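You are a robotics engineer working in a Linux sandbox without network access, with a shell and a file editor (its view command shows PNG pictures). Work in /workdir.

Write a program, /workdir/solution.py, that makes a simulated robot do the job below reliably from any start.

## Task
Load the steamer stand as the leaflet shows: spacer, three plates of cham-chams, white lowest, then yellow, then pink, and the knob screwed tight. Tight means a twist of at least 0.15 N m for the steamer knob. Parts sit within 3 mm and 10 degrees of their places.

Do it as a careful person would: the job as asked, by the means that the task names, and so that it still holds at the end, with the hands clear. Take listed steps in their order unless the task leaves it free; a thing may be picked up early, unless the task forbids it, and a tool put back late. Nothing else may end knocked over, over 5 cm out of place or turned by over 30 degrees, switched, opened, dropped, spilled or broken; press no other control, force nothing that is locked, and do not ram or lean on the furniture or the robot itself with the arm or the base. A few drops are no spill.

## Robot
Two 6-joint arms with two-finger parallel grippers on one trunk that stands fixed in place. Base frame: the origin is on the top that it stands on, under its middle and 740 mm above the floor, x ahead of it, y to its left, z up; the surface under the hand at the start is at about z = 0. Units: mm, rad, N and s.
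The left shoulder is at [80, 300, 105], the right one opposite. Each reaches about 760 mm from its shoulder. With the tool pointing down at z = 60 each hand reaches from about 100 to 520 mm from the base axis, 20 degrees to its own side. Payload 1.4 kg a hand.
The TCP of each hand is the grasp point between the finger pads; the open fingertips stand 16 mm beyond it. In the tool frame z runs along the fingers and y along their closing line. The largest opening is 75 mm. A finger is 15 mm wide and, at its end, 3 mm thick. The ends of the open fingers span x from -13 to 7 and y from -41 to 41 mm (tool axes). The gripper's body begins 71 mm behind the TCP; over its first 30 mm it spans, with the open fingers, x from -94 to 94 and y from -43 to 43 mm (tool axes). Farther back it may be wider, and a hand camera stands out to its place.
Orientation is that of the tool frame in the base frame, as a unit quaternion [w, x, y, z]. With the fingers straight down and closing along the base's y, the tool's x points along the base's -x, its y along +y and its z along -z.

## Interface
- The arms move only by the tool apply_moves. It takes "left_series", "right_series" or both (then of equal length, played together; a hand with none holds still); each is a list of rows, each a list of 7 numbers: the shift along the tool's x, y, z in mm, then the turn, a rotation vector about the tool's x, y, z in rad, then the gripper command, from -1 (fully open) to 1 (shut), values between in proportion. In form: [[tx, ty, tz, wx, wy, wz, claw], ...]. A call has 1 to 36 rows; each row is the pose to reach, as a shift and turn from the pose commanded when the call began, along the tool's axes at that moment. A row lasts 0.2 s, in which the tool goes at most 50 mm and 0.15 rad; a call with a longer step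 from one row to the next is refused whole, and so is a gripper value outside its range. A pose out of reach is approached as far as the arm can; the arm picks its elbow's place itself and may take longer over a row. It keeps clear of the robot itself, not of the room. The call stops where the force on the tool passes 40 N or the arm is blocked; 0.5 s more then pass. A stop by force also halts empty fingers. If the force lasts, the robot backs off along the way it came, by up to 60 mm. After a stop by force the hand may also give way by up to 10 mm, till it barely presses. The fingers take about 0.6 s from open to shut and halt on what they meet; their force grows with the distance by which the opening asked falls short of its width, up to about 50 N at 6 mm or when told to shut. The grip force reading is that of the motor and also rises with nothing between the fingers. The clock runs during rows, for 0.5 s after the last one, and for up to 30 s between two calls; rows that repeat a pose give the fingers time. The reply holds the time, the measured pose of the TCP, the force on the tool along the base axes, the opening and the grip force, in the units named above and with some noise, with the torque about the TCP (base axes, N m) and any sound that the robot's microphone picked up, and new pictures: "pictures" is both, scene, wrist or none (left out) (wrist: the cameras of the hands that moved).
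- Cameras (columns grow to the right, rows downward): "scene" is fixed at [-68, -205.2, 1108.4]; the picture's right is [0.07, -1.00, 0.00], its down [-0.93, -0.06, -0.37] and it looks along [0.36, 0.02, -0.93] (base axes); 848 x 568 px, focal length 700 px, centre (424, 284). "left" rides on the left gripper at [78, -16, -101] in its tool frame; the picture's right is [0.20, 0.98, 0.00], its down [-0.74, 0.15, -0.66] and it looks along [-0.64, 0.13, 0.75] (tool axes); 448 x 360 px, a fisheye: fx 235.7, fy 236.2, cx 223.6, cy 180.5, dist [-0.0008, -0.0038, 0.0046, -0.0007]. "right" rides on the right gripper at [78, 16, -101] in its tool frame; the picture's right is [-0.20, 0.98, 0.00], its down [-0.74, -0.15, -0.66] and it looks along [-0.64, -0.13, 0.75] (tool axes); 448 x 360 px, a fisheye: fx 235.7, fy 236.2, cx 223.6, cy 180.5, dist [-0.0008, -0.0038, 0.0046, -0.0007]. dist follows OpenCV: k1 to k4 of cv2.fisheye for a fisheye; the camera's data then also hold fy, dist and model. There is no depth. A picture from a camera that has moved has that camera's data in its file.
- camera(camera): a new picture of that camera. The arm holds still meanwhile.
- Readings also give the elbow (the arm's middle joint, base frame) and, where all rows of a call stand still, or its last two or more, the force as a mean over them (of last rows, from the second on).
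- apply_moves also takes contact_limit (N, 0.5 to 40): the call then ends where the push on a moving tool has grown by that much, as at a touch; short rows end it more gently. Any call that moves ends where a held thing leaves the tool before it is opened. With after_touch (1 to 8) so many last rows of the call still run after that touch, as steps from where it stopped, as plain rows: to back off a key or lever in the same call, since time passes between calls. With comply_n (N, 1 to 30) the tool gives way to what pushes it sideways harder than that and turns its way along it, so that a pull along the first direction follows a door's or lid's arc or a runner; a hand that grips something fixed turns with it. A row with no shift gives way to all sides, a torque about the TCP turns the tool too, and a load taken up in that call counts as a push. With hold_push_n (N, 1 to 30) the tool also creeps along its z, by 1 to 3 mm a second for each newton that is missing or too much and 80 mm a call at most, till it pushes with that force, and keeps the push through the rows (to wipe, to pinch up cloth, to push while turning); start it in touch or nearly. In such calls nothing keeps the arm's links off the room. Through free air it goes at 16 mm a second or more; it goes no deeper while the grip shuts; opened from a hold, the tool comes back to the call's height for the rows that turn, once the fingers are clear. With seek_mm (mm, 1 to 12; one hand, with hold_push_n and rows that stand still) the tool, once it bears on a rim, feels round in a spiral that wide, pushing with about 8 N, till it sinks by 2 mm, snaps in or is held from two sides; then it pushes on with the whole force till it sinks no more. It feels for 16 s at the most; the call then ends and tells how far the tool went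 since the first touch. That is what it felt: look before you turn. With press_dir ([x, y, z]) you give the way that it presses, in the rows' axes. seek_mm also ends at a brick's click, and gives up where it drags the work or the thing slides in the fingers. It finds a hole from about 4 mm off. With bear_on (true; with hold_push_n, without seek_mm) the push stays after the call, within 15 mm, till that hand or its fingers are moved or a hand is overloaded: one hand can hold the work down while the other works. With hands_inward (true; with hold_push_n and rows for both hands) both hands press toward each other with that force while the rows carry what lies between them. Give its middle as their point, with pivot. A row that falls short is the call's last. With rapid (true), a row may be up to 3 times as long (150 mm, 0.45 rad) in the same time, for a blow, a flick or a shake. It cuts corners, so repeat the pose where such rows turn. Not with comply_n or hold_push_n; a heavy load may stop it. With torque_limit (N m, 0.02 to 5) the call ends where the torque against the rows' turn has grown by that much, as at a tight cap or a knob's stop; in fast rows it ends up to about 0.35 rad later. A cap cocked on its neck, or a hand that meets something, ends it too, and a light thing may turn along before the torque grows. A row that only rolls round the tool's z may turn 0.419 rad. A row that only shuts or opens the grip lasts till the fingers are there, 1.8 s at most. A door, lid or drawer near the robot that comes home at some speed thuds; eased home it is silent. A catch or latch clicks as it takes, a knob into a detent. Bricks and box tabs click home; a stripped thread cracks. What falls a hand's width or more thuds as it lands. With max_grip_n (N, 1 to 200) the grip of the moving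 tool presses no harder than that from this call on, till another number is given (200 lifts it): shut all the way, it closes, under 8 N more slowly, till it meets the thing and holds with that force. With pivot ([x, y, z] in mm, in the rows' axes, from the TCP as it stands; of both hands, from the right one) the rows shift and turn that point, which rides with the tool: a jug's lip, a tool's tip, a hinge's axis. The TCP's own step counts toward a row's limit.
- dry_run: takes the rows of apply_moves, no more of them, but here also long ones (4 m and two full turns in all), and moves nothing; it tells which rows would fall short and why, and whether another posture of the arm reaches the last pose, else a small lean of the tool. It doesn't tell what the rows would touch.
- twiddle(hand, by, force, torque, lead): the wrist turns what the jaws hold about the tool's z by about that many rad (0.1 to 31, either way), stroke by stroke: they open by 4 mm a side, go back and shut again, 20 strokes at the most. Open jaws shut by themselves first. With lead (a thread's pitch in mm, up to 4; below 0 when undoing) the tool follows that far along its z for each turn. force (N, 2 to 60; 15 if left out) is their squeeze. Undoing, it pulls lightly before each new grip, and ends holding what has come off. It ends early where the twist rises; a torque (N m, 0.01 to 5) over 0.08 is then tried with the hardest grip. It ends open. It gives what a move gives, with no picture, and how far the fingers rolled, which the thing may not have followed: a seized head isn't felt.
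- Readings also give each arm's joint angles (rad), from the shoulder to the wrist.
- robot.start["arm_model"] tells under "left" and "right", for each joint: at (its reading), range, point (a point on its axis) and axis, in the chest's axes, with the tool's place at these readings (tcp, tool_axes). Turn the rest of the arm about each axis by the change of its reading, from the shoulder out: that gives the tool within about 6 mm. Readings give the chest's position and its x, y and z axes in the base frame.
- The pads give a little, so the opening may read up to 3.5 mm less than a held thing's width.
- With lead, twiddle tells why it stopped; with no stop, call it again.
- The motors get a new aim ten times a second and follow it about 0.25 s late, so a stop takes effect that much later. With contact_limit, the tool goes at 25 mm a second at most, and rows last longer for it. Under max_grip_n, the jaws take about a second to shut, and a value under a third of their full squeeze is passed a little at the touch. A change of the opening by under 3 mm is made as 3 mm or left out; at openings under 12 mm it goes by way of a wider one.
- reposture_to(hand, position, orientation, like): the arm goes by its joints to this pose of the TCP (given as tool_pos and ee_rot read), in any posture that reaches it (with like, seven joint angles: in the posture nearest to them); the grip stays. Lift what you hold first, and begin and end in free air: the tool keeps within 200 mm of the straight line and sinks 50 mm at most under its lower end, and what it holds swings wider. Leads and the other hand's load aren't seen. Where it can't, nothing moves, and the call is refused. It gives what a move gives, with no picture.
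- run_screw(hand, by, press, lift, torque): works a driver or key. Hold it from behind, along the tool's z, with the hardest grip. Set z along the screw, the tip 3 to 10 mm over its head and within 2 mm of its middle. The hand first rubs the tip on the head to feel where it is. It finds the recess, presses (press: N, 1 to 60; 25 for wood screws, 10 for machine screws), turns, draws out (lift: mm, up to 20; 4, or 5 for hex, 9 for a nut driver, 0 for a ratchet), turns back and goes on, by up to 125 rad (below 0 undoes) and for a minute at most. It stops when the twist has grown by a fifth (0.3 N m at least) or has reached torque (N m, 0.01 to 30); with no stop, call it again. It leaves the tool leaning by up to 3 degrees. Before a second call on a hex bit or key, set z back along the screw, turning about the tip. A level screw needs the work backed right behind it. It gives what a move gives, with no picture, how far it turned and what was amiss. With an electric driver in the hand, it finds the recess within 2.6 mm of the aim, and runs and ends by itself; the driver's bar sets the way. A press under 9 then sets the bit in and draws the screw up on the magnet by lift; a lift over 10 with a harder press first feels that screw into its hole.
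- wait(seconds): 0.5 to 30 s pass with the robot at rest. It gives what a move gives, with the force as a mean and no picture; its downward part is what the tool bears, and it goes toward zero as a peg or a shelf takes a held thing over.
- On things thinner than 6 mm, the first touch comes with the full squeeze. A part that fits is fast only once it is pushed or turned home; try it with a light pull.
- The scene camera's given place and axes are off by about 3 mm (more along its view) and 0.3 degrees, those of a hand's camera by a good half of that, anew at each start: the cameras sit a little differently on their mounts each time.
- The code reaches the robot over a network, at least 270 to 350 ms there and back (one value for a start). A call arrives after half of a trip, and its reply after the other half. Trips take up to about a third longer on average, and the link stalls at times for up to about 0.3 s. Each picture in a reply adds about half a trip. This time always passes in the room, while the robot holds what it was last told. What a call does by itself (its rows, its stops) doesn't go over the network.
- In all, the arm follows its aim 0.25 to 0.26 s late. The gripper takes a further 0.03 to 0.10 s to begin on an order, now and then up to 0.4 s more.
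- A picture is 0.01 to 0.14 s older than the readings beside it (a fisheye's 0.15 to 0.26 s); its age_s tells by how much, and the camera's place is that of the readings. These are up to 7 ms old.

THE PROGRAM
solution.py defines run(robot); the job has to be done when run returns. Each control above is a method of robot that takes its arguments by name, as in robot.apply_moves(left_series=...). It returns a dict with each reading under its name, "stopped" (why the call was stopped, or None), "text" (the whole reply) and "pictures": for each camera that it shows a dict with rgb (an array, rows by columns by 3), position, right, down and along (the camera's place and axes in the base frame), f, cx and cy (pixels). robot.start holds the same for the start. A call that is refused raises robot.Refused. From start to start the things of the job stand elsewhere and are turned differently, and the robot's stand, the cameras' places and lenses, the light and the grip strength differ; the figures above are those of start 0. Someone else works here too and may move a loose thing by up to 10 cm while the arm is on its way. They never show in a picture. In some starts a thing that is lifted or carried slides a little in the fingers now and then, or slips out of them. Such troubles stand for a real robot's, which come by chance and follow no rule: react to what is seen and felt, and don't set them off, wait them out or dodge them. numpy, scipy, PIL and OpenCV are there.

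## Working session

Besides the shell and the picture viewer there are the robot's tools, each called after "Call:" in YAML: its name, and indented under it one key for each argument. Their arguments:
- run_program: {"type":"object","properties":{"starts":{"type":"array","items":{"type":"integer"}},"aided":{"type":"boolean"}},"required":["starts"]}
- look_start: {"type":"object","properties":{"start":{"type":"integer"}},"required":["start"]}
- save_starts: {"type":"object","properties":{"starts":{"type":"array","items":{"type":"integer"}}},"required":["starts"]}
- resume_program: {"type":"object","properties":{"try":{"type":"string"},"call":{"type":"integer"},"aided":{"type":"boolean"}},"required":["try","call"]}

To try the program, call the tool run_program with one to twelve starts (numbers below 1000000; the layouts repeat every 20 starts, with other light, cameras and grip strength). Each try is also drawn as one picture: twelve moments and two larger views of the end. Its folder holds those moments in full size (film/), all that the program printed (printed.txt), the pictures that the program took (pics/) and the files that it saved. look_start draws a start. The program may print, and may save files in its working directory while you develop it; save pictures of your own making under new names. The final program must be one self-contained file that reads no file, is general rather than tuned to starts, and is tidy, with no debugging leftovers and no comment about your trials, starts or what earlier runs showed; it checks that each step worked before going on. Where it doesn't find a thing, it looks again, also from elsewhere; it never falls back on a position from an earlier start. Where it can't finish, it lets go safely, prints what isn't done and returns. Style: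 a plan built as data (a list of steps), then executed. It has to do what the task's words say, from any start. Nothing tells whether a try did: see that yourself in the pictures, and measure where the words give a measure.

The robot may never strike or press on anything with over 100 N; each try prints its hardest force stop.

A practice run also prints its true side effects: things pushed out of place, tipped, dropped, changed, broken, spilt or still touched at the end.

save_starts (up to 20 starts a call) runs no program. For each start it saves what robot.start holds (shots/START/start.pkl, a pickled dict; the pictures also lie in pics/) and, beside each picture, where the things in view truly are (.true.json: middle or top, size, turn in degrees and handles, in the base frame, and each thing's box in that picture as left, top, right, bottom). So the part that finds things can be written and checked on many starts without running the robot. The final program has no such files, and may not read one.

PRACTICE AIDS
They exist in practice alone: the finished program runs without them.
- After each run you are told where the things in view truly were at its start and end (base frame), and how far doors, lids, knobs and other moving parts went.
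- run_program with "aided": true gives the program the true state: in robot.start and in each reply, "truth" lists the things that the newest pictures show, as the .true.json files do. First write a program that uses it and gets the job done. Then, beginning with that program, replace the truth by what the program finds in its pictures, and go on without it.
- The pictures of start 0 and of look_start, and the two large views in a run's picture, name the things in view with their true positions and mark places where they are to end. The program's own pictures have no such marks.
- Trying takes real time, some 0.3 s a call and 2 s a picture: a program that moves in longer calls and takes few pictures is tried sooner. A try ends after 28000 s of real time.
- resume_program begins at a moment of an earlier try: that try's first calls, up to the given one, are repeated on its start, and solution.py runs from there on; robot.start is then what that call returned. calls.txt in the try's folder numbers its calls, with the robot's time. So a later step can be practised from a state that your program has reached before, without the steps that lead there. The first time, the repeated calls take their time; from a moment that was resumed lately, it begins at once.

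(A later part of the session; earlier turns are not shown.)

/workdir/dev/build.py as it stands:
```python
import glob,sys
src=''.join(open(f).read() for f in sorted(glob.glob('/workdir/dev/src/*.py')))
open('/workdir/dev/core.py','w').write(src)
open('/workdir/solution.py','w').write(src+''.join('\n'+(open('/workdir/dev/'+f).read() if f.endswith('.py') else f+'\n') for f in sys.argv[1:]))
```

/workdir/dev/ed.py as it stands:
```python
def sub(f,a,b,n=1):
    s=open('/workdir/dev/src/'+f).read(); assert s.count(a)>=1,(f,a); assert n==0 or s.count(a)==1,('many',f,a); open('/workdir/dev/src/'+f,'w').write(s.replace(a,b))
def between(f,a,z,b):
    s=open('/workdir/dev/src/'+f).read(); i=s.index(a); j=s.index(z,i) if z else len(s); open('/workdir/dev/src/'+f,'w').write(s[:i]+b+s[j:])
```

```bash
cd /workdir/dev; cat src/e_parts.py; cat t111.py
```

```text
# ---------------------------------------------------------------- each kind of thing in a picture

DOTS = fourfold(grid(45.85 + 7.98 * np.arange(-2, 3), (-4.5, 4.5), [POCKET_FLOOR]))
WALLS = fourfold(grid((44, 50, 56, 62), (-16.5, -13.5, -10.5, 10.5, 13.5, 16.5), [7]))
BASE_FACE = (58.1, 8.0)
QUARTER_TURNS = rad(np.arange(-45, 45, 0.5))


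def square(half, height, count, share):
    """Points along the middle `share` of a square's sides, and the way out from each."""
    return (fourfold(grid([half], np.linspace(-half, half, count) * share, [height])),
            fourfold(np.tile([1.0, 0, 0], (count, 1))))


def seek_disc(view, T, radius, height, doubt):
    """T shifted by up to `doubt` so that a disc lies on something that stands out from the green table."""
    steps = np.arange(-doubt, doubt + 1, 3)
    shifts = grid(steps, steps, np.arange(-2, 3) * doubt / 5)
    X, outward = circle(radius, height, 60)
    X, outward = carry(T, X), outward @ T[:3, :3].T
    normal = view.across(X, np.cross(T[:3, 2], outward), outward)[1]
    uv = view.project(X + shifts[:, None])
    seen = view.shows(uv)
    step = np.clip(view.pick(view.green, uv + 2.5 * normal) - view.pick(view.green, uv - 2.5 * normal), -0.15, 0.15)
    return shifted(T, shifts[((step * seen).sum(1) / (seen.sum(1) + 10)).argmax()])


def disc_edge(view, T, radius, height, width):
    image, least = (view.logs[..., 2], 0.03) if width > 3 else (view.soft[..., 2], 2)
    return level_edge(view, T, circle(radius, height, 120), image, width, -1, least, 1)


def bore_edge(view, T, height, width):
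    return level_edge(view, T, square(BORE_HALF, height, 5, 0.6), view.soft[..., 1], width, 1, 6)


def plate_rim(view, T, width):
    return {"rim": disc_edge(view, T, PLATE_RIM, PLATE_TOP, max(width, 2.5))}


def plate_features(view, T, width):
    found, depth = view.spots(view.project(carry(T, DOTS)), min(width, 2))
    keep = depth > 0.008
    dots = np.repeat(DOTS[keep], 2, 0), np.tile(np.eye(2), (keep.sum(), 1)), np.repeat(found[keep], 2, 0), 0
    return plate_rim(view, T, width) | {"dots": dots}


def plate_turned(view, T):
    """T turned so that the pockets' walls fall on edges and the steam holes on specks, and how well the walls show."""
    turns = T @ upright((0, 0, 0), QUARTER_TURNS)
    uv = view.project(carry(turns, WALLS))
    walls = (view.pick(view.rough, uv) * view.shows(uv)).sum(1) / (view.shows(uv).sum(1) + 1) + 0.01
    contrast = walls / np.roll(walls, len(walls) // 2)
    uv = view.project(carry(turns, DOTS))[:, None] + grid(*[range(-3, 4)] * 2)[:, None]
    holes = (np.clip(view.pick(view.specks, uv), -0.05, 0.04) * view.shows(uv)).mean(2).max(1)
    best = (holes + 0.03 * walls / walls.max()).argmax()
    return turns[best], contrast[best]


def fit_plate(view, guess, stray):
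    """The fit tells the plate's turn only where its pockets show, and exactly only where its steam holes do.
    A wide search may end on the rim of a plate below, so a narrow one is made as well."""
    sought = seek_disc(view, guess, PLATE_RIM, PLATE_TOP, stray[0]) if stray[0] > 5 else guess
    rim = max((Fit(T, plate_rim, view, widths, guess, np.r_[stray[:5], 0.01])
               for T, widths in ((sought, (9, 5, 2.5)), (guess, (4, 2.5, 2.5)))), key=lambda fit: fit.score)
    if rim.met["rim"] < 30:
        return None
    rim.T, contrast = plate_turned(view, rim.T)
    fit = Fit(rim.T, plate_features, view, (2, 1.5, 1.25), guess, np.r_[stray[:5], 1])
    uv = view.project(carry(fit.T, DOTS))
    depth = (view.pick(view.specks, uv) * view.shows(uv)).sum() / (view.shows(uv).sum() + 1)
    if fit.met["rim"] < 30 or fit.met["dots"] < 16 or depth < 0.035:
        fit = rim.turn_within(0.08 if contrast > 1.8 else 10)
    fit.plain = (contrast > 2.3 and fit.met["rim"] >= 85) or (depth > 0.05 and fit.met["rim"] >= 50)
    return fit


def rod_line(view, T, width):
    """Features for the rod's axis above the spacer: where three of its edges show best, however it is turned."""
    side = np.cross(T[:3, 2], unit((view.at - T[:3, 3]) * (1, 1, 0)))
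    share, offsets = np.linspace(0, 1, 36), np.arange(-width - 7, width + 7.01, 0.125)
    X = np.interp(share, (0, 1), (SPACER_SEAT + SPACER_HEIGHT + 9, ROD_TOP - 3))[:, None] * UP
    uv = view.project(carry(T, X)[:, None] + offsets[:, None] * side)
    seen = view.shows(uv).all(1)
    strip = ndimage.uniform_filter1d(view.pick(view.logs, uv), 3, axis=0)
    slope = norm(np.gradient(ndimage.gaussian_filter1d(strip, 2, axis=1), axis=1), axis=2) * 8
    slope = np.sqrt(slope + 0.01) * seen[:, None]
    ends = grid(*[np.arange(-width, width + 0.01, 0.25)] * 2)
    shifts = ends[:, :1] * (1 - share) + ends[:, 1:] * share
    index = np.round((shifts + width) * 8).astype(int)[..., None] + np.arange(113)
    profile = slope[np.arange(len(X))[:, None], index].mean(1)
    corners = np.round(56 + 44 * np.sin(QUARTER_TURNS[::4, None] + (-QUARTER, 0, QUARTER))).astype(int)
    apart = np.minimum(np.abs(corners[:, 1:2] - corners[:, ::2]).min(1) / 16, 1)
    left, middle, right = np.moveaxis(profile[:, corners], -1, 0)
    best = (left + right + 0.7 * apart * (middle - np.median(profile[:, 32:81], axis=1)[:, None])).max(1).argmax()
    keep = np.flatnonzero(seen & (seen.mean() > 0.5) & (np.abs(ends[best]).max() < width))[::3]
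    uv, normal = view.across(carry(T, X[keep]) + shifts[best, keep, None] * side, T[:3, 2], side)
    return X[keep], normal, uv, 0


def stand_base(view, T, width):
    return {"rim": disc_edge(view, T, *BASE_FACE, width)}


def stand_features(view, T, width):
    return stand_base(view, T, 2.5) | {"rod": rod_line(view, T, width)}


def fit_stand(view, guess, stray):
    """The stand without plates."""
    stray = np.r_[stray[:5], 0.01]
    rim = Fit(seek_disc(view, guess, *BASE_FACE, stray[0]), stand_base, view, (7, 4, 2.5), guess, stray, swell=0.5)
    if rim.met["rim"] < 45:
        return None
    fit = Fit(rim.T, stand_features, view, (np.clip(round(100 * stray[3]), 2, 5), 2), guess, stray, swell=0.5)
    rod = view.project(carry(fit.T, np.outer(np.linspace(50, ROD_TOP, 20), UP)))
    fit.plain = fit.met["rim"] >= 75 and fit.met["rod"] >= 6 and view.pick(view.table, rod)[view.shows(rod)].mean() < 0.6
    return fit.turn_within(10) if fit.met["rim"] >= 45 else None


def sideways(view, T, doubt, step):
    """Shifts of up to `doubt` across the line of sight."""
    steps = step * np.arange(-(doubt // step), doubt // step + 1)
    return grid(steps, steps) @ np.linalg.svd((T[:3, 3] - view.at)[None])[2][1:]


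def spacer_features(view, T, width):
    top = level_edge(view, T, circle(SLEEVE_RADIUS, SPACER_HEIGHT, 28), view.soft, width, 0, 4, 1)
    return {"top": top, "bore": bore_edge(view, T, SPACER_HEIGHT, width),
            "side": silhouette(view, T, CLOUDS["spacer"], 24, view.logs, width, 0.04)}


def fit_spacer(view, guess, stray):
    """First the black square of its bore is sought, at every turn."""
    shifts = sideways(view, guess, min(1.5 * stray[:3].max(), 12), 0.7)
    tries = shifted(guess @ upright((0, 0, 0), QUARTER_TURNS[::20, None]), shifts).reshape(-1, 4, 4)
    inner, outer = (view.pick(view.logs[..., 1], view.project(carry(tries, square(half, SPACER_HEIGHT, 4, share)[0])))
                    for half, share in ((2.8, 0.9), (5.8, 0.75)))
    T = tries[(np.quantile(outer, 0.3, axis=1) - inner.mean(1)).argmax()]
    fit = Fit(T, spacer_features, view, (2, 1.5, 1.5), guess, np.r_[stray[:5], 0.3])
    fit.plain = fit.met["bore"] >= 17 and fit.met["top"] >= 22
    return fit if fit.met["bore"] >= 10 and fit.met["bore"] + fit.met["top"] >= 22 else None


def knob_features(view, T, width):
    features = {}
    for part, other, count in (("knob", "neck", 40), ("neck", "knob", 24)):
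        X, normal, found, _ = silhouette(view, T, CLOUDS[part], count, view.tints, width, 0.03)
        _, uv, outward = outline(view, T, CLOUDS[other], 30)
        keep = ((view.project(carry(T, X))[:, None] - uv) * outward).sum(2).max(1) > 1
        features[part] = X[keep], normal[keep], found[keep], 1
    return features


def fit_knob(view, guess, stray):
    """It is less green than the table, and darker than anything else."""
    fit = fit_outline(view, guess, np.r_[stray[:5], 0.01], "knob", knob_features, [0], [view.table, view.logs[..., 1]])
    inner = np.quantile(view.pick(view.logs[..., 1], scaled_outline(view, fit.T, "knob", 0.8)), 0.25)
    black = inner < tone(view, view.logs[..., 1], fit.T, "knob", 2.2) - 0.5 and tone(view, view.warm, fit.T, "knob", 0.7) < -0.4
    fit.plain = fit.met["knob"] >= 18 and sum(fit.met.values()) >= 25 and black
    return fit.turn_within(10) if fit.met["knob"] + fit.met["neck"] >= 16 else None


def seek_outline(view, T, kind, doubt, turns, image):
    """T shifted by up to `doubt` and turned so that `image` rises outward all round the thing."""
    shifts, tries = sideways(view, T, doubt, norm(view.at - T[:3, 3]) / 130), []
    for turn in turns:
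        turned_T = pose(T[:3, 3], spin(2, turn) @ T[:3, :3])
        X, _, normal = outline(view, turned_T, CLOUDS[kind], 28)
        uv = view.project(carry(turned_T, X) + shifts[:, None])
        step = view.pick(image, uv + 2 * normal) - view.pick(image, uv - 2 * normal)
        score = (np.tanh(step / 0.4) * view.shows(uv)).sum(1)
        tries.append((score.max(), shifted(turned_T, shifts[score.argmax()])))
    return max(tries, key=lambda scored: scored[0])[1]


def fit_outline(view, guess, stray, kind, features, turns, images):
    starts = [guess] + [seek_outline(view, guess, kind, 1.5 * stray[:3].max(), turns, image) for image in images]
    return max((Fit(T, features, view, (3, 2, 1.5), guess, stray) for T in starts), key=lambda fit: fit.score)


def sweet_features(view, T, width):
    return {"outline": silhouette(view, T, CLOUDS["sweet"], 48, view.soft, width, 4)}


def fit_sweet(view, guess, stray):
    """It is redder than the table and the board, and of a warmer hue than the steel."""
    turns = rad(np.arange(-90, 90, 15) if stray[5] > 0.5 else (-12, 0, 12) if stray[5] > 0.25 else [0])
    fit = fit_outline(view, guess, stray, "sweet", sweet_features, turns, [-view.logs[..., 0], -view.warm])
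    fit.share = fit.met["outline"] / max(view.shows(outline(view, fit.T, CLOUDS["sweet"], 48)[1]).sum(), 25)
    red, warm = tone(view, np.dstack([view.logs[..., 0], view.warm]), fit.T, "sweet", 0.6)
    around, table = tone(view, np.dstack([view.logs[..., 0], view.table]), fit.T, "sweet", 1.6)
    fit.plain = fit.met["outline"] >= 35 and red > around + table - 0.35 and (warm > -0.85 or red > 5.5)
    return fit if fit.share >= 0.55 else None


def fit_on_plate(view, guess, stray, plate):
    """Unlike an empty pocket, a cham-cham is smooth, and warmer than the steel round it."""
    fit = fit_sweet(view, guess, stray)
    if not fit or fit.met["outline"] < 24:
        return None
    inner = cv2.fillConvexPoly(0 * view.free, scaled_outline(view, fit.T, "sweet", 0.62).round().astype("int32"), 1) & view.free > 0
    steel = view.pick(view.warm, view.project(carry(plate, circle(PLATE_RIM - 10, PLATE_TOP, 24)[0])))
    smooth = inner.any() and np.quantile(view.specks[inner], 0.99) < 0.055
    return fit if smooth and np.median(view.warm[inner]) > np.quantile(steel, 0.2) + 0.3 else None


def pink_yaw(view, middle):
    """The turn of a plate that is full of pink cham-chams, which hide its steam holes."""
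    spines = fourfold(grid(POCKET_OUT + np.arange(-16, 17, 4), (-8, -4, 0, 4, 8), [POCKETS[0, 2, 3]]))
    uv = view.project(carry(upright(middle, QUARTER_TURNS), spines))
    pink = (np.clip(view.pick(view.logs, uv) @ (1, -1, 0), 0.03, 0.25) * view.shows(uv)).sum(1) / (view.shows(uv).sum(1) + 1)
    return np.angle(pink @ np.exp(4j * QUARTER_TURNS)) / 4


def scaled_outline(view, T, kind, share):
    uv = outline(view, T, CLOUDS[kind], 24)[1]
    return uv.mean(0) + share * (uv - uv.mean(0))


def tone(view, image, T, kind, share):
    """The image's usual value on a ring inside or outside a thing's outline."""
    return np.median(view.pick(image, scaled_outline(view, T, kind, share)), axis=0)


def hue_of(view, T):
    """How yellow and how pink a cham-cham looks."""
    return tone(view, view.logs @ [[0, 1], [1, -2], [-1, 1]], T, "sweet", 0.6)


def colour_of(hues):
    yellow, pink = np.median(hues, axis=0)
    return "yellow" if yellow > 0.14 else "pink" if pink > 0.09 else "white"


FITS = {"plate": fit_plate, "stand": fit_stand, "spacer": fit_spacer, "knob": fit_knob, "sweet": fit_sweet}
IN_HAND = {"sweet": loose(2, 2, 0.15, 0.2), "spacer": loose(1, 2, 0.04), "plate": loose(4, 4, 0.1), "knob": loose(1, 2, 0.04)}


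def fit_held(view, kind, T):
    """A thing that was gripped at T. A tall one may have slid a good way down the fingers."""
    best = FITS[kind](view, T, IN_HAND[kind])
    for slid in (6, 12, 18) * (kind != "sweet"):
        fit = FITS[kind](view, shifted(T, -slid * UP), np.maximum(IN_HAND[kind], loose(3, 3, 0.1, 0)))
        if fit and fit.plain and not (best and best.score > 0.85 * fit.score):
            best = fit
    return best
exec(open('off.py').read())
import glob
n=0
for d in sorted(glob.glob('../runs/0[34][0-9]_start*/state1.pkl')):
    run=d.split('/')[2]
    if run<'035': continue
    try: V=records(run)
    except Exception: continue
    I=[i for i,r in enumerate(V) if r['held'] and r['held'][0]!='sweet' and r['tag'].endswith(('inspect','sight_stack'))]; W=load(run,False,I)
    for i in I:
        v=W[i]; kind,_,hold=v.rec['held']; T=v.tool@hold
        clear=v if kind=='plate' else v.unmasked().without([Thing('stand',t[2]) for t in v.rec['things'] if t[0]=='stand'],T[:3,3])
        fit=fit_held(clear,kind,T); n+=1
        if fit and norm(fit.at-T[:3,3])>4: print(run,i,kind,v.tag,(fit.at-T[:3,3]).round(1),'lean %.0f'%np.degrees(math.acos(min(1,fit.T[2,2]))),fit.met,[(t['centre'],t['tilt']) for t in v.rec['truth'] if KIND.get(t['name'],[0])[0]==kind and gap(t['centre'],fit.at)<20],fit.at.round())
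print(n)
```

```bash
cd /workdir/dev; cp -r src src_bak10; python3 - <<'E'
exec(open('ed.py').read())
sub('e_parts.py','if fit and fit.plain and not (best','if fit and (fit.plain or kind == "spacer" and fit.score > 40) and not (best')
E
python3 build.py; time python3 t111.py
```

```text
035_start41 41 spacer g/inspect [-0.5 -0.5  4. ] lean 2 {'top': 26, 'bore': 17, 'side': 19} [([207.0, 314.0, 59.0], 1)] [208. 313.  50.]
035_start56 32 spacer g/inspect [-0.1  0.1  4.5] lean 2 {'top': 22, 'bore': 20, 'side': 12} [([181.0, 208.0, 59.0], 0)] [181. 208.  52.]
038_start78 40 plate g/inspect [ 0.4  0.  -4.9] lean 1 {'rim': 94, 'dots': 44} [([368.0, -120.0, 201.0], 1)] [ 367. -119.  181.]
038_start78 73 plate g/inspect [ 0.  -0.1 -4.7] lean 1 {'rim': 80} [([369.0, -119.0, 55.0], 2), ([367.0, -118.0, 197.0], 1)] [ 366. -118.  177.]
041_start82 24 spacer g/sight_stack [ -0.4  -1.7 -15.3] lean 13 {'top': 21, 'bore': 20, 'side': 15} [([270.0, 20.0, 130.0], 13)] [267.  17. 119.]
041_start82 25 spacer g/sight_stack [ -0.8   2.  -15.5] lean 2 {'top': 22, 'bore': 20, 'side': 17} [([383.0, 15.0, 83.0], 3)] [383.  15.  71.]
041_start82 26 spacer g/inspect [ -0.7  -1.5 -13.5] lean 5 {'top': 19, 'bore': 20, 'side': 12} [([347.0, 70.0, 184.0], 7)] [342.  67. 175.]
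227
real	0m24.770s
user	0m22.793s
sys	0m1.835s
```

```bash
cd /workdir/dev; cat src/i_job.py src/z_run.py
```

```text
# ---------------------------------------------------------------- handling things

SQUEEZE = {"sweet": 4.4, "spacer": 30, "plate": 200, "knob": 30}
PECKS = np.vstack([np.zeros(3), circle(1.8, 0, 6)[0], circle(3.6, 0, 10)[0]])
FLAT_WIDTH = 23.35
THREAD_START, PITCH = 161.0, 1.0 / (2 * math.pi)
TIGHTENING_TURN, OVERRUN = rad(47), rad(25)
TOWING_PUSH, RUNNING_PUSH, TIGHTENING_PUSH = 2.0, 3.0, 14.0


class Hands(Scout):
    """Picks things up and sets them down."""

    def __init__(self, room, eyes):
        super().__init__(room, eyes)
        self.planner = Planner(room, self)

    @property
    def stand(self):
        return self.room.one("stand")

    def sight_stack(self, arm):
        """Measure the stand, or the plate on top of it, with this arm's camera."""
        target = self.room.top or self.stand
        stack = [thing for thing in self.room.things if thing.stacked] + [self.stand]
        for count in (2, 3):
            views = self.tour(arm, target.at + 20 * UP, count, stack, (190, 230, 280))
            if sum(target in view.seen for view in views) >= count - 1:
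                return
        self.eyes.find_stack(views + self.tour(arm, target.at, 3, stack, (300, 350, 400)))
        raise Setback(f"the {target} is not where it was")

    def glide(self, arm, T, step=8.0):
        if not arm.slide(T, step):
            raise Setback(f"the {arm.side} hand was held up")

    def come_down(self, arm, T):
        self.glide(arm, backed_off(T, 8))
        arm.slide(T, 3, backed_off(T, 8))
        return arm.settle(T, 0.6, 5)

    def take(self, move):
        """Look at the thing once more from just above, grip it and lift it."""
        arm, thing = move.arm, move.thing
        planned, roll, colour = thing.T, thing.roll, thing.colour
        self.use(arm)
        above = backed_off(planned @ move.grasp, RISE)
        arm.width = max(looking_width(arm, above), move.opening)
        if thing not in self.look_from(arm, above).seen:
            self.find_again(arm, thing)
            arm.travel(above)
        turn = wrap(yaw_of(thing.T) - yaw_of(planned), math.pi if thing.kind == "sweet" else QUARTER)
        turn *= thing.kind in ("sweet", "plate")
        if (gap(thing.at, planned[:3, 3]) > 6 or abs(turn) > rad(15) or thing.colour != colour
                or (thing.roll != roll and thing.roll_is_sure)):
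            raise Setback(f"the {thing} lies otherwise than thought")
        T = upright(thing.at, yaw_of(planned) + turn) @ move.grasp
        arm.grip(move.opening)
        if norm(self.come_down(arm, T)) > 4:
            raise Setback(f"the hand cannot get down to the {thing}")
        opening = arm.grip(0, SQUEEZE[thing.kind], 8)
        if not GRASPS[thing.kind].width - 7 < opening < move.width + 4:
            self.let_go(arm, move.opening)
            raise Setback(f"the grip on the {thing} failed")
        if thing.kind == "sweet" and move.width == 2 * SWEET_HALVES[1] and not move.relay and opening < FLAT_WIDTH:
            thing.votes[0] = thing.votes.max() - 50
            self.let_go(arm, move.opening)
            raise Setback(f"the {thing} lies on its side")
        arm.held, arm.hold = thing, inverse(arm.T) @ thing.T
        arm.hold[1, 3] = 0.0
        thing.mark, thing.seats = None, []
        self.glide(arm, backed_off(T, RISE))

    def find_again(self, arm, thing):
        """Make sure of a thing that the last picture should have shown."""
        for view in self.tour(arm, thing.at, 3, [thing], until=lambda view: thing in view.seen or thing not in self.room.things):
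            if thing in view.seen:
                return
        self.eyes.forget(thing)
        raise Setback(f"the {thing} is not where it was")

    @staticmethod
    def check_grip(arm):
        if arm.opening < GRASPS[arm.held.kind].width - 8:
            raise Setback(f"the {arm.held} is no longer in the hand")

    def inspect(self, arm):
        """Measure how the held thing sits in the fingers."""
        view, thing = self.eyes.look(arm), arm.held
        self.check_grip(arm)
        clear = view if thing.kind == "plate" else view.unmasked().without([self.stand], thing.at)
        if fit := fit_held(clear, thing.kind, view.tool @ arm.hold):
            change = difference(inverse(view.tool) @ fit.T, arm.hold)
            trust = np.interp(norm(change[:3]), (1.5, 3), (0.4, 1)) if thing.kind == "sweet" else 1
            arm.hold = nudged(arm.hold, trust * change)
        return view

    def let_go(self, arm, opening):
        arm.grip(opening, 200, 3)
        arm.held = None
        arm.slide(backed_off(arm.T, 20), 6)

    def bring(self, move, goal):
        """Carry the held thing to just above its goal, and look at both."""
        move.arm.travel(backed_off(goal @ move.grasp, RISE + 2))
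        return self.inspect(move.arm)

    def set_down(self, move, goal, level):
        """Lower the held thing to its goal with the fingertips above the level, and let go of it."""
        arm, thing = move.arm, move.thing
        T = goal @ inverse(arm.hold)
        if thing.kind == "sweet":
            got = goal @ move.grasp @ arm.hold
            T = upright(goal[:3, 3], wrap(yaw_of(goal) - yaw_of(got), math.pi)) @ shifted(goal @ move.grasp, -got[:3, 3])
            T = shifted(T, max(15 * abs(got[2, 0]), 6 * thing.askew) * UP)
        T = landing(T, move.width, level)
        self.come_down(arm, T)
        self.check_grip(arm)
        self.let_go(arm, move.width + LETTING_GO)
        return T

    def put_aside(self, move):
        arm, thing, spot = move.arm, move.thing, move.goal[:3, 3]
        lies_flat = FLAT_WIDTH < arm.opening < 30
        self.bring(move, move.goal)
        T = self.set_down(move, move.goal, BOARD_TOP * (self.room.off_board(spot) < 0))
        thing.votes = 25.0 * (ROLLS == 0) * lies_flat
        self.room.put(thing, upright(spot, yaw_of(move.goal)))
        self.look_back(arm, T)

    def look_back(self, arm, T):
        """Rise from where a thing was set down, and look at it."""
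        arm.width = looking_width(arm, backed_off(T, RISE))
        self.glide(arm, backed_off(T, RISE))
        return self.eyes.look(arm)

    def tow(self, plate, arm, T, shift):
        """Hook the shut fingers into a pocket of a plate that is too far off, and draw it nearer."""
        planned = plate.T
        arm.width = LOOKING
        if plate not in self.look_from(arm, backed_off(T, RISE)).seen:
            self.find_again(arm, plate)
            arm.travel(backed_off(T, RISE))
        if gap(plate.at, planned[:3, 3]) > 6 or abs(wrap(yaw_of(plate.T) - yaw_of(planned), QUARTER)) > rad(8):
            raise Setback("the plate lies otherwise than thought")
        arm.grip(0, SQUEEZE["sweet"], 5)
        self.come_down(arm, T)
        arm.slide(shifted(T, shift), 5, T, push=TOWING_PUSH)
        self.glide(arm, shifted(T, shift + RISE * UP))
        arm.grip(LOOKING, 200)
        plate.T = shifted(planned, shift)
        self.eyes.forget(plate)
        self.eyes.look(arm)

    def carry_stand(self, arm, T, shift):
        """Take the stand by its stud, bear its weight and set it down a little way off."""
        stand, before = self.stand, self.stand.T
        weight = 9.81 * sum(MASS.get(thing.kind, SMALL_MASS) for thing in self.room.things if thing.stacked or thing is stand)
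        self.sight_stack(arm)
        if gap(stand.at, before[:3, 3]) > 6:
            raise Setback("the stand is not where it was")
        T, arm.width = shifted(T, stand.at - before[:3, 3]), PEEPING
        arm.travel(backed_off(T, RISE))
        self.come_down(arm, T)
        if arm.grip(0, 200, 6) > 3:
            raised, along = np.r_[eased(10), np.ones(20), 1 - eased(10)], np.r_[np.zeros(12), eased(16), np.ones(12)]
            arm.send(arm.reach(shifted(T, np.outer(along, shift) + np.outer(raised, 8 * UP))), -weight * raised)
            self.room.move_stand(shifted(stand.T, (arm.T - T)[:3, 3] * (1, 1, 0)))
        self.let_go(arm, PEEPING)
        self.sight_stack(arm)

    def shift(self, thing):
        """Move a thing to an open spot."""
        if not (move := self.planner.relay(thing)):
            raise Setback(f"no way to take hold of the {thing}")
        self.take(move)
        self.put_aside(move)

    def free_up(self, things):
        """Help things that cannot be taken: tow them, or move the stand or a neighbour away. Failing that, doubt them."""
        for thing in things:
            if self.room.top and gap(thing.parts()[0], self.stand.at).min() < PLATE_RIM + 35 and not thing.plate:
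                if moving := self.planner.stand_aside(thing):
                    return self.carry_stand(*moving)
            if thing.kind == "plate" and min(gap(thing.at, foot) for foot in FOOT.values()) > 550:
                if towing := self.planner.tow(thing):
                    return self.tow(thing, *towing)
            for other in sorted(self.room.loose(), key=lambda other: other.distance(thing.at[None])[0]):
                if other is not thing and other.distance(thing.at[None])[0] < 60 and (move := self.planner.relay(other)):
                    self.take(move)
                    return self.put_aside(move)
        self.eyes.forget(things[0])
        raise Setback(f"no way to take hold of the {things[0]}")

    def choose(self, candidates, base, places, onward):
        """A move that takes one of candidates() straight to one of the places on the base, and that place.
        Stops on the way are made first."""
        for _ in range(8):
            self.search()
            things, goals = candidates(), base.T @ places
            if not (move := self.planner.best(things, goals, {arm: onward(arm, goals) for arm in self.arms})):
                self.free_up(things)
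            elif move.thing.kind == "sweet" and not move.thing.askew and self.make_sure_of_roll(move.thing):
                continue
            elif move.relay:
                self.take(move)
                self.put_aside(move)
            else:
                return move, places[norm(goals - move.goal, axis=(1, 2)).argmin()]
        raise Setback("no move was found")

    def get_clear(self):
        """Bring the hands into the clear and put down what they hold."""
        for arm in self.room.arms:
            thing = arm.held
            if thing and arm.grip(0, rows=3) < GRASPS[thing.kind].width - 8:
                thing.T, arm.held = arm.T, None
                self.eyes.forget(thing)
            if not arm.held:
                arm.grip(max(arm.opening, 34), 200)
            for _ in range(12):
                above = backed_off(arm.T, 15)
                if arm.travel_clearance(arm.q)[0] > 2 or arm.leeway(arm.reach(above)) < 0 or not arm.slide(above):
                    break
            if arm.held:
                self.put_aside(self.planner.rid(arm))

    def recover(self):
        """After a setback: empty the hands, find what is lost and take stray cham-chams off the plates."""
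        self.get_clear()
        self.search()
        for thing in self.room.loose("sweet"):
            if thing.plate:
                self.shift(thing)


class Job(Hands):
    """The steps of the leaflet. Each goes on from where an earlier attempt left off."""

    def survey(self):
        for arm in self.room.arms:
            if arm.T[2, 3] < 200:
                arm.slide(pose([*arm.T[:2, 3], 215], hand_axes(0, rad(30))), 15)
            arm.take_stock()
        self.calibrate()
        self.find_small_things()
        self.eyes.anywhere = True

    def make_room(self):
        """Move away what the plates on the stand would cover or cut off."""
        for thing in self.room.loose():
            if thing.kind != "plate" and thing in self.room.things and self.planner.cut_off(thing):
                self.shift(thing)

    def bring_to_rod(self, kind):
        """Take a part and enter the stud in its bore. Returns the arm, and the tool's pose for a height and turn."""
        planner = self.planner

        def candidates():
            return [thing for thing in self.room.loose(kind) if planner.shaded(thing)] or self.room.loose(kind)

        move, _ = self.choose(candidates, self.stand, upright(ON_THE_ROD * UP, QUARTER * np.arange(4)),
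                              lambda arm, goals: planner.onto_rod(arm, goals, kind))
        arm = move.arm
        if kind == "plate":
            self.sight_stack(arm)
        self.take(move)
        self.inspect(arm)
        if norm((move.grasp @ arm.hold)[:3, 3]) > 8:
            raise Setback(f"the {kind} has slid in the fingers")
        if kind != "plate":
            self.sight_stack(arm)
        yaw = yaw_of(move.goal) + wrap(yaw_of(self.stand.T) - yaw_of(move.goal), QUARTER)
        arm.travel(upright([*self.stand.at[:2], OVER_THE_ROD], yaw) @ move.grasp)
        self.inspect(arm)
        if kind != "plate":
            yaw = yaw_of(arm.T @ arm.hold)
        for peck in PECKS:
            def at(height, turn=0.0, axis=self.stand.at + peck):
                return upright([*axis[:2], height], yaw + turn) @ inverse(arm.hold)

            self.glide(arm, at(STUD_TOP + 3), 4)
            arm.settle(at(STUD_TOP + 3), 0.5, 6)
            arm.slide(at(STUD_TOP - 11), 2, at(STUD_TOP + 3))
            if self.height(arm) < STUD_TOP - 3:
                return arm, at
        raise Setback(f"the {kind} does not go on the rod")

    @staticmethod
    def height(arm):
        return (arm.T @ arm.hold)[2, 3]

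    def thread(self, kind, count):
        """Slide a spacer or plate down the square rod, turning it until its bore fits."""
        room = self.room
        while len(room.stacked(kind)) < count:
            arm, at = self.bring_to_rod(kind)
            thing, last = arm.held, at(STUD_TOP - 11)
            low, high = swing(arm, at(ROD_TOP), rad(52), arm.opening, [thing])
            sweep = [np.arange(0, end, np.copysign(0.14, end))[1:] for end in sorted((low, high), key=abs) if end]
            for turn in [0, *(rad([6, -6, 12, -12]) if kind == "plate" else []), *np.concatenate([[], *sweep])]:
                arm.slide(at(ROD_TOP - 12, turn), 3, last)
                last = at(ROD_TOP - 12, turn)
                if self.height(arm) < ROD_TOP - 4:
                    break
            else:
                raise Setback(f"the {kind} does not slide down the rod")
            heights = np.arange(ROD_TOP - 12, room.next_seat, -2.0)
            free = arm.clearance(arm.reach(np.array([at(z, turn) for z in heights])), arm.opening + LETTING_GO,
                                 room.stacked("plate"))
            lowest = heights[max(np.argmax(np.r_[free < 1, True]) - 1, 0)]
            arm.slide(at(lowest, turn), 6, last)
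            if self.height(arm) > lowest + 6:
                raise Setback(f"the {kind} sticks on the rod")
            self.room.move_stand(upright(self.stand.at, yaw_of(arm.T @ arm.hold)))
            room.stack(thing, pose(room.next_seat * UP))
            self.let_go(arm, arm.opening + LETTING_GO + 4)
            self.glide(arm, at(OVER_THE_ROD - 20, turn))
            arm.width = LOOKING
            self.sight_stack(arm)

    def sits_well(self, thing):
        """Whether a cham-cham has been seen to lie true in a pocket of the top plate."""
        off = inverse(self.room.top.seat @ POCKETS) @ thing.seat
        return thing.seats and ((norm(off[:, :2, 3], axis=1) < 2.4) & (np.abs(wrap(yaw_of(off), math.pi)) < rad(7))).any()

    def check_seat(self, thing):
        """Look at a laid cham-cham from several sides if need be, and take it out again if it lies amiss."""
        enough, seat = len(thing.seats) + 3, thing.seat

        def decided(view=None):
            return self.sits_well(thing) or len(thing.seats) >= enough

        for arm in sorted(self.arms, key=lambda arm: arm.parked):
            if not decided():
                self.tour(arm, thing.at, 3, [thing], (190, 230), until=decided)
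        if len(thing.seats) >= 3 and not self.sits_well(thing):
            self.room.put(thing, thing.T, self.room.top)
            if self.planner.relay(thing):
                raise Setback(f"a {thing} does not sit in its pocket")
            print(f"A {thing} seems to lie a little off its place and cannot be taken out again.")
            self.room.stack(thing, seat)

    def fill(self, colour):
        """Lay the four cham-chams of a colour in the top plate's pockets."""
        room, top = self.room, self.room.top
        while len(laid := room.stacked("sweet", colour)) < len(POCKETS):
            empty = np.array([P for P in POCKETS if all(gap((top.T @ P)[:3, 3], other.at) > 20 for other in laid)])
            pockets = np.concatenate([empty, empty @ upright((0, 0, 0), math.pi)])
            move, pocket = self.choose(lambda: room.loose("sweet", colour), top, pockets, self.planner.into_pockets)
            self.take(move)
            if top not in (view := self.bring(move, top.T @ pocket)).seen:
                self.sight_stack(move.arm)
                view = self.bring(move, top.T @ pocket)
            goal = (view.place(top) if top in view.seen else top.T) @ pocket
            T = self.set_down(move, goal, goal[2, 3] - pocket[2, 3] + PLATE_TOP)
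            room.stack(move.thing, top.seat @ pocket)
            self.look_back(move.arm, T)
        for thing in laid:
            self.check_seat(thing)

    def start_knob(self):
        """Set the knob on the stud."""
        if not self.room.stacked("knob"):
            arm, at = self.bring_to_rod("knob")
            self.room.stack(arm.held, pose(THREAD_START * UP))
            self.let_go(arm, KNOB_OPENING)
            self.glide(arm, at(OVER_THE_ROD + 10))

    def watch_knob(self, arm):
        """Look at the knob and the top plate. Returns that plate's turn, and whether the knob still stands high."""
        view, knob = self.eyes.look(arm), self.room.one("knob")
        fit = fit_knob(view.unmasked(), upright([*knob.at[:2], THREAD_START - 3]), loose(0.7, 3, 0.01))
        if fit and fit.at[2] > knob.seat[2, 3] + 2:
            self.room.stack(knob, pose(fit.at[2] * UP))
        return pink_yaw(view, self.room.top.at), bool(fit) and fit.at[2] > self.room.next_seat + 2.5

    def screw(self):
        """Turn the knob down stroke by stroke. It is tight once the stand, pressed to the table, turns along.
        The strokes are measured out so that a single one clamps the plates, which rattle when half clamped."""
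        room, knob = self.room, self.room.one("knob")
        arm, grasp, low, high = self.planner.strokes(knob)
        self.sight_stack(arm)

        def at(turn):
            return upright(knob.at, turn) @ grasp

        def twist(end, push=0.0):
            start = wrap(yaw_of(arm.T) - yaw_of(grasp))
            turns = np.r_[[start] * 3, start + (end - start) * eased(2 + int(abs(end - start) / 0.09)), [end] * 3]
            ramp = np.minimum(np.arange(1, len(turns) + 1), np.arange(len(turns))[::-1]) / 3
            arm.send(arm.reach(at(turns)), push * np.minimum(ramp, 1))
            return start - wrap(yaw_of(arm.T) - yaw_of(grasp))

        arm.width = KNOB_OPENING
        arm.travel(backed_off(at(high), RISE))
        self.come_down(arm, at(high))
        yaw, full = self.watch_knob(arm)[0], high - low
        for _ in range(60):
            left = max((knob.seat[2, 3] - room.next_seat) / PITCH + TIGHTENING_TURN, 0) + OVERRUN
            stroke = min(left, full) if left < full + rad(8) else np.clip(left - full, rad(15), full)
            pressed = left - stroke < rad(75)
            if arm.grip(0, 50, 4) < 26:
                raise Setback("the knob is not on the stud")
            turned_by = twist(high - stroke, TIGHTENING_PUSH if pressed else RUNNING_PUSH)
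            room.stack(knob, shifted(knob.seat, -PITCH * turned_by * UP))
            arm.grip(KNOB_OPENING, 200, 3)
            twist(high)
            before, (yaw, stands_high) = yaw, self.watch_knob(arm)
            if abs(wrap(yaw - before, QUARTER)) > rad(8):
                if stands_high:
                    raise Stuck("the knob jams on the stud")
                if pressed:
                    room.move_stand(self.stand.T @ upright((0, 0, 0), wrap(yaw - yaw_of(room.top.T), QUARTER)))
                    return self.glide(arm, backed_off(arm.T, RISE))
                room.stack(knob, pose((room.next_seat - PITCH * rad(25)) * UP))
            arm.settle(at(high), 0.8, 2)
        raise Stuck("the knob does not get tight")

    def clear_hands(self):
        for arm in self.room.arms:
            arm.width = 0 if arm.held else WIDEST
            arm.park()


# ---------------------------------------------------------------- the plan

Step = namedtuple("Step", "what action arguments")
ATTEMPTS = 25

PLAN = [Step("find the parts", Job.survey, ()),
        Step("put the spacer on the stand", Job.thread, ("spacer", 1)),
        Step("clear the space round the stand", Job.make_room, ())]
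for level, colour in enumerate(COLOURS, 1):
    PLAN += [Step(f"put plate {level} on the stand", Job.thread, ("plate", level)),
             Step(f"lay the {colour} cham-chams in it", Job.fill, (colour,))]
PLAN += [Step("set the knob on the stud", Job.start_knob, ()),
         Step("screw the knob tight", Job.screw, ()),
         Step("take the hands away", Job.clear_hands, ())]


def perform(job, step, setbacks):
    for attempt in range(ATTEMPTS):
        try:
            if attempt:
                job.recover()
            return step.action(job, *step.arguments)
        except setbacks as setback:
            print(f"{step.what}: {setback}")
    raise Stuck("too many setbacks")


def run(robot):
    room = Room()
    room.arms = [Arm(robot, side, room) for side in FOOT]
    job, setbacks = Job(room, Eyes(room)), (Setback, robot.Refused, np.linalg.LinAlgError)
    for done, step in enumerate(PLAN):
        try:
            perform(job, step, setbacks)
        except Stuck as stuck:
            for action in (job.get_clear, job.clear_hands):
                with contextlib.suppress(Stuck, *setbacks):
                    action()
            print(f"Giving up ({stuck}). Not done:", "; ".join(step.what for step in PLAN[done:]))
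            return
    print("Done.")
```

```bash
cd /workdir/dev; cat dbg.py d1.py sumr.sh pk.py
```

```text
import pickle,time
np.set_printoptions(suppress=True,precision=2,linewidth=200)
VIEWS=[]; TAG=['']
def keep(v,tag,**kw):
    a=v.arm; VIEWS.append(dict(tag=tag,pic=v.lens,side=a.side,state=v.state,opening=a.opening,errors=a.errors.copy(),told_eye=a.told_eye,truth=a.reply.get('truth'),first=a.first_motors,time=a.reply['time'],
        held=a.held and (a.held.kind,a.held.colour,a.hold),things=[(t.kind,t.colour,t.T.copy(),t.seat) for t in a.room.things],**kw)); return v
_look=Arm.look
def _keeping(self):
    import sys; f=sys._getframe(1); names=[]
    while f and len(names)<2:
        if f.f_code.co_name not in ('look','look_from','tour','sweep','<lambda>','<listcomp>'): names.append(f.f_code.co_name)
        f=f.f_back
    return keep(_look(self),TAG[0] or '/'.join(names))
Arm.look=_keeping
def dump(): pickle.dump(VIEWS,open('views.pkl','wb'))
def extra(r): return [x for x in r['text'].split('\n') if not x.startswith(('left_','right_','chest','time','left joints','right joints','truth','pictures'))]
def say(a,tag,T=None):
    r=a.reply; print('%-10s'%tag,'t%.0f'%r['time'],'at',a.T[:3,3],'' if T is None else difference(a.T,T)*[1,1,1,57,57,57],'F',r.get(a.side+'_mean force',r[a.side+'_wrist_force']),'Tz',r[a.side+'_ft_torque'][2],'op',a.opening,r[a.side+'_gripper_force'],*extra(r))
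KIND={'steamer stand':('stand',84),'spacer sleeve':('spacer',12),'steamer plate':('plate',20),'steamer knob':('knob',16)}
def from_truth(t):
    k,h=KIND.get(t['name'],('sweet',0)); return Thing(k,upright(np.array(t['centre'])-h*UP,rad(t['yaw'])),t['name'].split()[0] if k=='sweet' else None)
def truth(a,name,near=None):
    return [(t['centre'],t['yaw'],t.get('tilt')) for t in a.reply.get('truth',[]) if name in t['name'] and (near is None or gap(t['centre'],near)<70)]
class Saver(pickle.Pickler):
    def persistent_id(s,o): return o.__name__ if isinstance(o,type) and globals().get(o.__name__) is o and o.__module__==Room.__module__ else None
class Loader(pickle.Unpickler):
    def persistent_load(s,n): return globals()[n]
import sys,functools,builtins,io,traceback
RESUME=None; STOP=None; ONCE=[1]
LOG=open('log.txt','w')
def log(*a): builtins.print(*a,file=LOG,flush=True)
JOB=[]
def print(*a):
    builtins.print(*a); log('!!',JOB and stamp(JOB[0]),*a)
    if JOB: save(JOB[0],'fail%d.pkl'%JOB[0].room.arms[0].robot.n)
class Counting:
    def __init__(s,r,n=0): s.r=r; s.n=n; s.start=r.start; s.Refused=r.Refused; s.time=0
    def __getattr__(s,k):
        f=getattr(s.r,k)
        def g(**kw):
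            s.n+=1; r=f(**kw); s.time=r.get('time',0)
            if r.get('stopped') or any(w in r['text'] for w in('sound','heard','out of reach')): log('   [%d]'%s.n,*[x[:260] for x in extra(r)])
            return r
        return g
def near_truth(a,thing,p=None):
    p=thing.at if p is None else p; c=[t for t in a.reply.get('truth',[]) if (t['name'] in KIND or 'cham' in t['name']) and from_truth(t).kind==thing.kind and from_truth(t).colour==thing.colour]
    if not c: return ''
    t=min(c,key=lambda t:norm(from_truth(t).at-p)); return 'TRUE %s y%d t%d'%(from_truth(t).at,t['yaw'],t.get('tilt',0))
def describe(m):
    T=m.goal@m.grasp; P=m.thing.T@m.grasp; f=lambda T:'h%.0f t%.0f b%.0f'%(np.degrees(wrap(math.atan2(-T[0,1],T[1,1])-bearing(m.arm,T[:3,3]))),np.degrees(math.asin(-T[2,0])),np.degrees(math.asin(T[2,1])))
    return '%s %s%s at %s %s %s -> %s %s w%d cost %.1f%s'%(m.arm.side,m.thing,' askew'*bool(m.thing.askew),m.thing.at.round(),(m.thing.votes-m.thing.votes.max()).round() if m.thing.kind=='sweet' else '',f(P),m.goal[:3,3].round(),f(T),m.width,m.cost,' RELAY'*m.relay)
def hook(cls,name,before=None,after=None):
    f=getattr(cls,name)
    @functools.wraps(f)
    def g(s,*a,**k):
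        x=before and before(s,*a); r=f(s,*a,**k); after and after(s,x,r,*a); return r
    setattr(cls,name,g)
def stamp(s): r=s.room.arms[0].robot; return '[%d v%d t%d]'%(r.n,len(VIEWS),r.time)
hook(Hands,'take',lambda s,m:log(stamp(s),'take',describe(m)),lambda s,x,r,m:log('   opening',m.arm.opening,m.arm.reply[m.arm.side+'_gripper_force']))
hook(Hands,'inspect',lambda s,a:a.hold.copy(),lambda s,h,r,a:log('   v%d in hand'%(len(VIEWS)-1),(difference(a.hold,h)*[1,1,1,57,57,57]).round(1),a.opening,'est',(a.T@a.hold)[:3,3].round(),near_truth(a,a.held)))
hook(Hands,'come_down',None,lambda s,x,r,a,T:log('   down',r.round(1)))
hook(Hands,'put_aside',None,lambda s,x,r,m:log('   v%d put'%(len(VIEWS)-1),m.thing.at.round(1),m.thing.votes.round(),near_truth(m.arm,m.thing)))
hook(Hands,'carry_stand',lambda s,a,T,d:log(stamp(s),'carry stand',a.side,s.stand.at.round(),d.round()))
hook(Hands,'sight_stack',None,lambda s,x,r,a:log(stamp(s),'stack',s.stand.at.round(1),'y%.0f'%np.degrees(yaw_of(s.stand.T)),near_truth(a,s.room.top or s.stand)))
_h=Job.height
def _height(a): z=_h(a); log('   height %.1f yaw %.0f'%(z,np.degrees(yaw_of(a.T@a.hold)))); return z
Job.height=staticmethod(_height)
hook(Scout,'confirm',lambda s,t:log(stamp(s),'confirm',t,t.at.round()),lambda s,x,r,t:r or log('   refuted'))
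hook(Hands,'tow',lambda s,p,a,T,d:log(stamp(s),'tow',p.at.round(),d.round()))
def _watch(s,x,r,a):
    k=s.room.one('knob'); left=np.degrees((k.seat[2,3]-s.room.next_seat)/PITCH+TIGHTENING_TURN)
    if left<400 or r[1]!=(k.seat[2,3]>157.5) and abs(k.seat[2,3]-157.5)>1.5: log('   v%d left %.0f pink %.0f'%(len(VIEWS)-1,left,np.degrees(r[0])),r[1],near_truth(a,s.room.top))
hook(Job,'watch_knob',None,_watch)
hook(Planner,'strokes',None,lambda s,x,r,k:log('   strokes',r[0].side,'tilt %.0f'%np.degrees(math.asin(-r[1][2,0])),np.degrees(r[2:]).round()))
def save(job,name):
    R=job.room.arms[0].robot; keep_=[(a,a.reply,getattr(a,'cut_short',None)) for a in job.room.arms]; views=getattr(job,'views',[]); job.views=[]
    for a in job.room.arms: a.robot=None; a.reply={k:v for k,v in a.reply.items() if k!='pictures'}; a.cut_short=None
    try:
        with open(name,'wb') as f: Saver(f).dump(job)
    finally:
        job.views=views
        for a,r,c in keep_: a.robot,a.reply,a.cut_short=R,r,c
def pocket_truth(job,every):
    T=VIEWS[-1]['truth'] or []; P=[t for t in T if 'plate' in t['name'] and gap(t['centre'],job.stand.at)<30]
    for p in sorted(P,key=lambda t:-t['centre'][2])[:3 if every else 1]:
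        F=inverse(from_truth(p).T); out=[]
        for t in T:
            if 'cham' in t['name'] and gap(t['centre'],p['centre'])<90 and abs(t['centre'][2]-p['centre'][2])<20:
                X=F@from_truth(t).T; k=gap(POCKETS[:,:3,3],X[:3,3]).argmin(); D=inverse(POCKETS[k])@X; bad='BAD'*bool(norm(D[:2,3])>2.7 or abs(wrap(t.get('tilt',0),180))>8)
                if every: out.append('%s%d:%d,%d%s'%(t['name'][0],k,*D[:2,3].round(),bad))
                else: log('   pocket',k,D[:3,3].round(1),'y%.0f t%d'%(np.degrees(wrap(yaw_of(D),math.pi)),t.get('tilt',0)),bad)
        if every: log('   final',*out)
def run(robot):
    robot=Counting(robot); first=0
    if RESUME:
        folder,first,robot.n=RESUME[:3]; job=Loader(open('/workdir/runs/%s/%s.pkl'%(folder,'fail%d'%robot.n if RESUME[3:] else 'state%d'%first),'rb')).load()
        for a in job.room.arms: a.robot=robot
        for t in job.room.things: t.plain_sights=getattr(t,"plain_sights",2)
        job.room.found_at=getattr(job.room,'found_at',[t.at for t in job.room.things])
    else:
        room=Room(); room.arms=[Arm(robot,side,room) for side in FOOT]; job=Job(room,Eyes(room))
    JOB.append(job)
    for a in job.room.arms: a.barred=getattr(a,'barred',[])
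    job.eyes.gone=getattr(job.eyes,"gone",[])
    try:
        if RESUME and RESUME[3:]: PLAN[first]=PLAN[first]._replace(action=(lambda f:lambda job,*a:(ONCE and ONCE.pop() and job.recover(),f(job,*a)))(PLAN[first].action))
        for k,step in list(enumerate(PLAN))[first:STOP]:
            log('==',k,stamp(job),step.what); save(job,'state%d.pkl'%k); perform(job,step,(Setback,robot.Refused))
            if 'lay' in step.what or 'screw' in step.what: pocket_truth(job,'screw' in step.what)
        log('== end',stamp(job),'cpu',round(time.process_time())); save(job,'state%d.pkl'%(k+1))
    except Stuck as e: print('STUCK',e)
    except Exception: print(traceback.format_exc()[-900:])
    finally: dump()
#!/bin/bash
for d in /workdir/runs/$1_*; do echo "## $(basename $d) $(grep -c RELAY $d/log.txt) relays; $(tail -1 $d/log.txt | cut -c1-60)"; grep "^!!\|BAD\|heard\|stopped\|out of reach\|refuted\|tow \|confirm" $d/log.txt | grep -v "torque grew" | cut -c1-${2:-170}; done
import sys,re,glob,numpy as np
A=[]
for d in sorted(glob.glob('/workdir/runs/%s_*'%sys.argv[1])):
    P=[[float(x) for x in re.findall(r'-?\d+\.?\d*',l)] for l in open(d+'/log.txt') if l.startswith('   pocket')]
    r=[np.hypot(p[1],p[2]) for p in P]; A+=P; print(d[-7:],len(P),'max %.1f'%max(r+[0]),'yaw',max([abs(p[4]) for p in P]+[0]),'tilt',max([min(p[5],180-p[5]) for p in P]+[0]))
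A=np.array(A); print(A[:,1:5].mean(0).round(2),A[:,1:5].std(0).round(2),np.sort(np.hypot(A[:,1],A[:,2]))[-8:].round(1))
```

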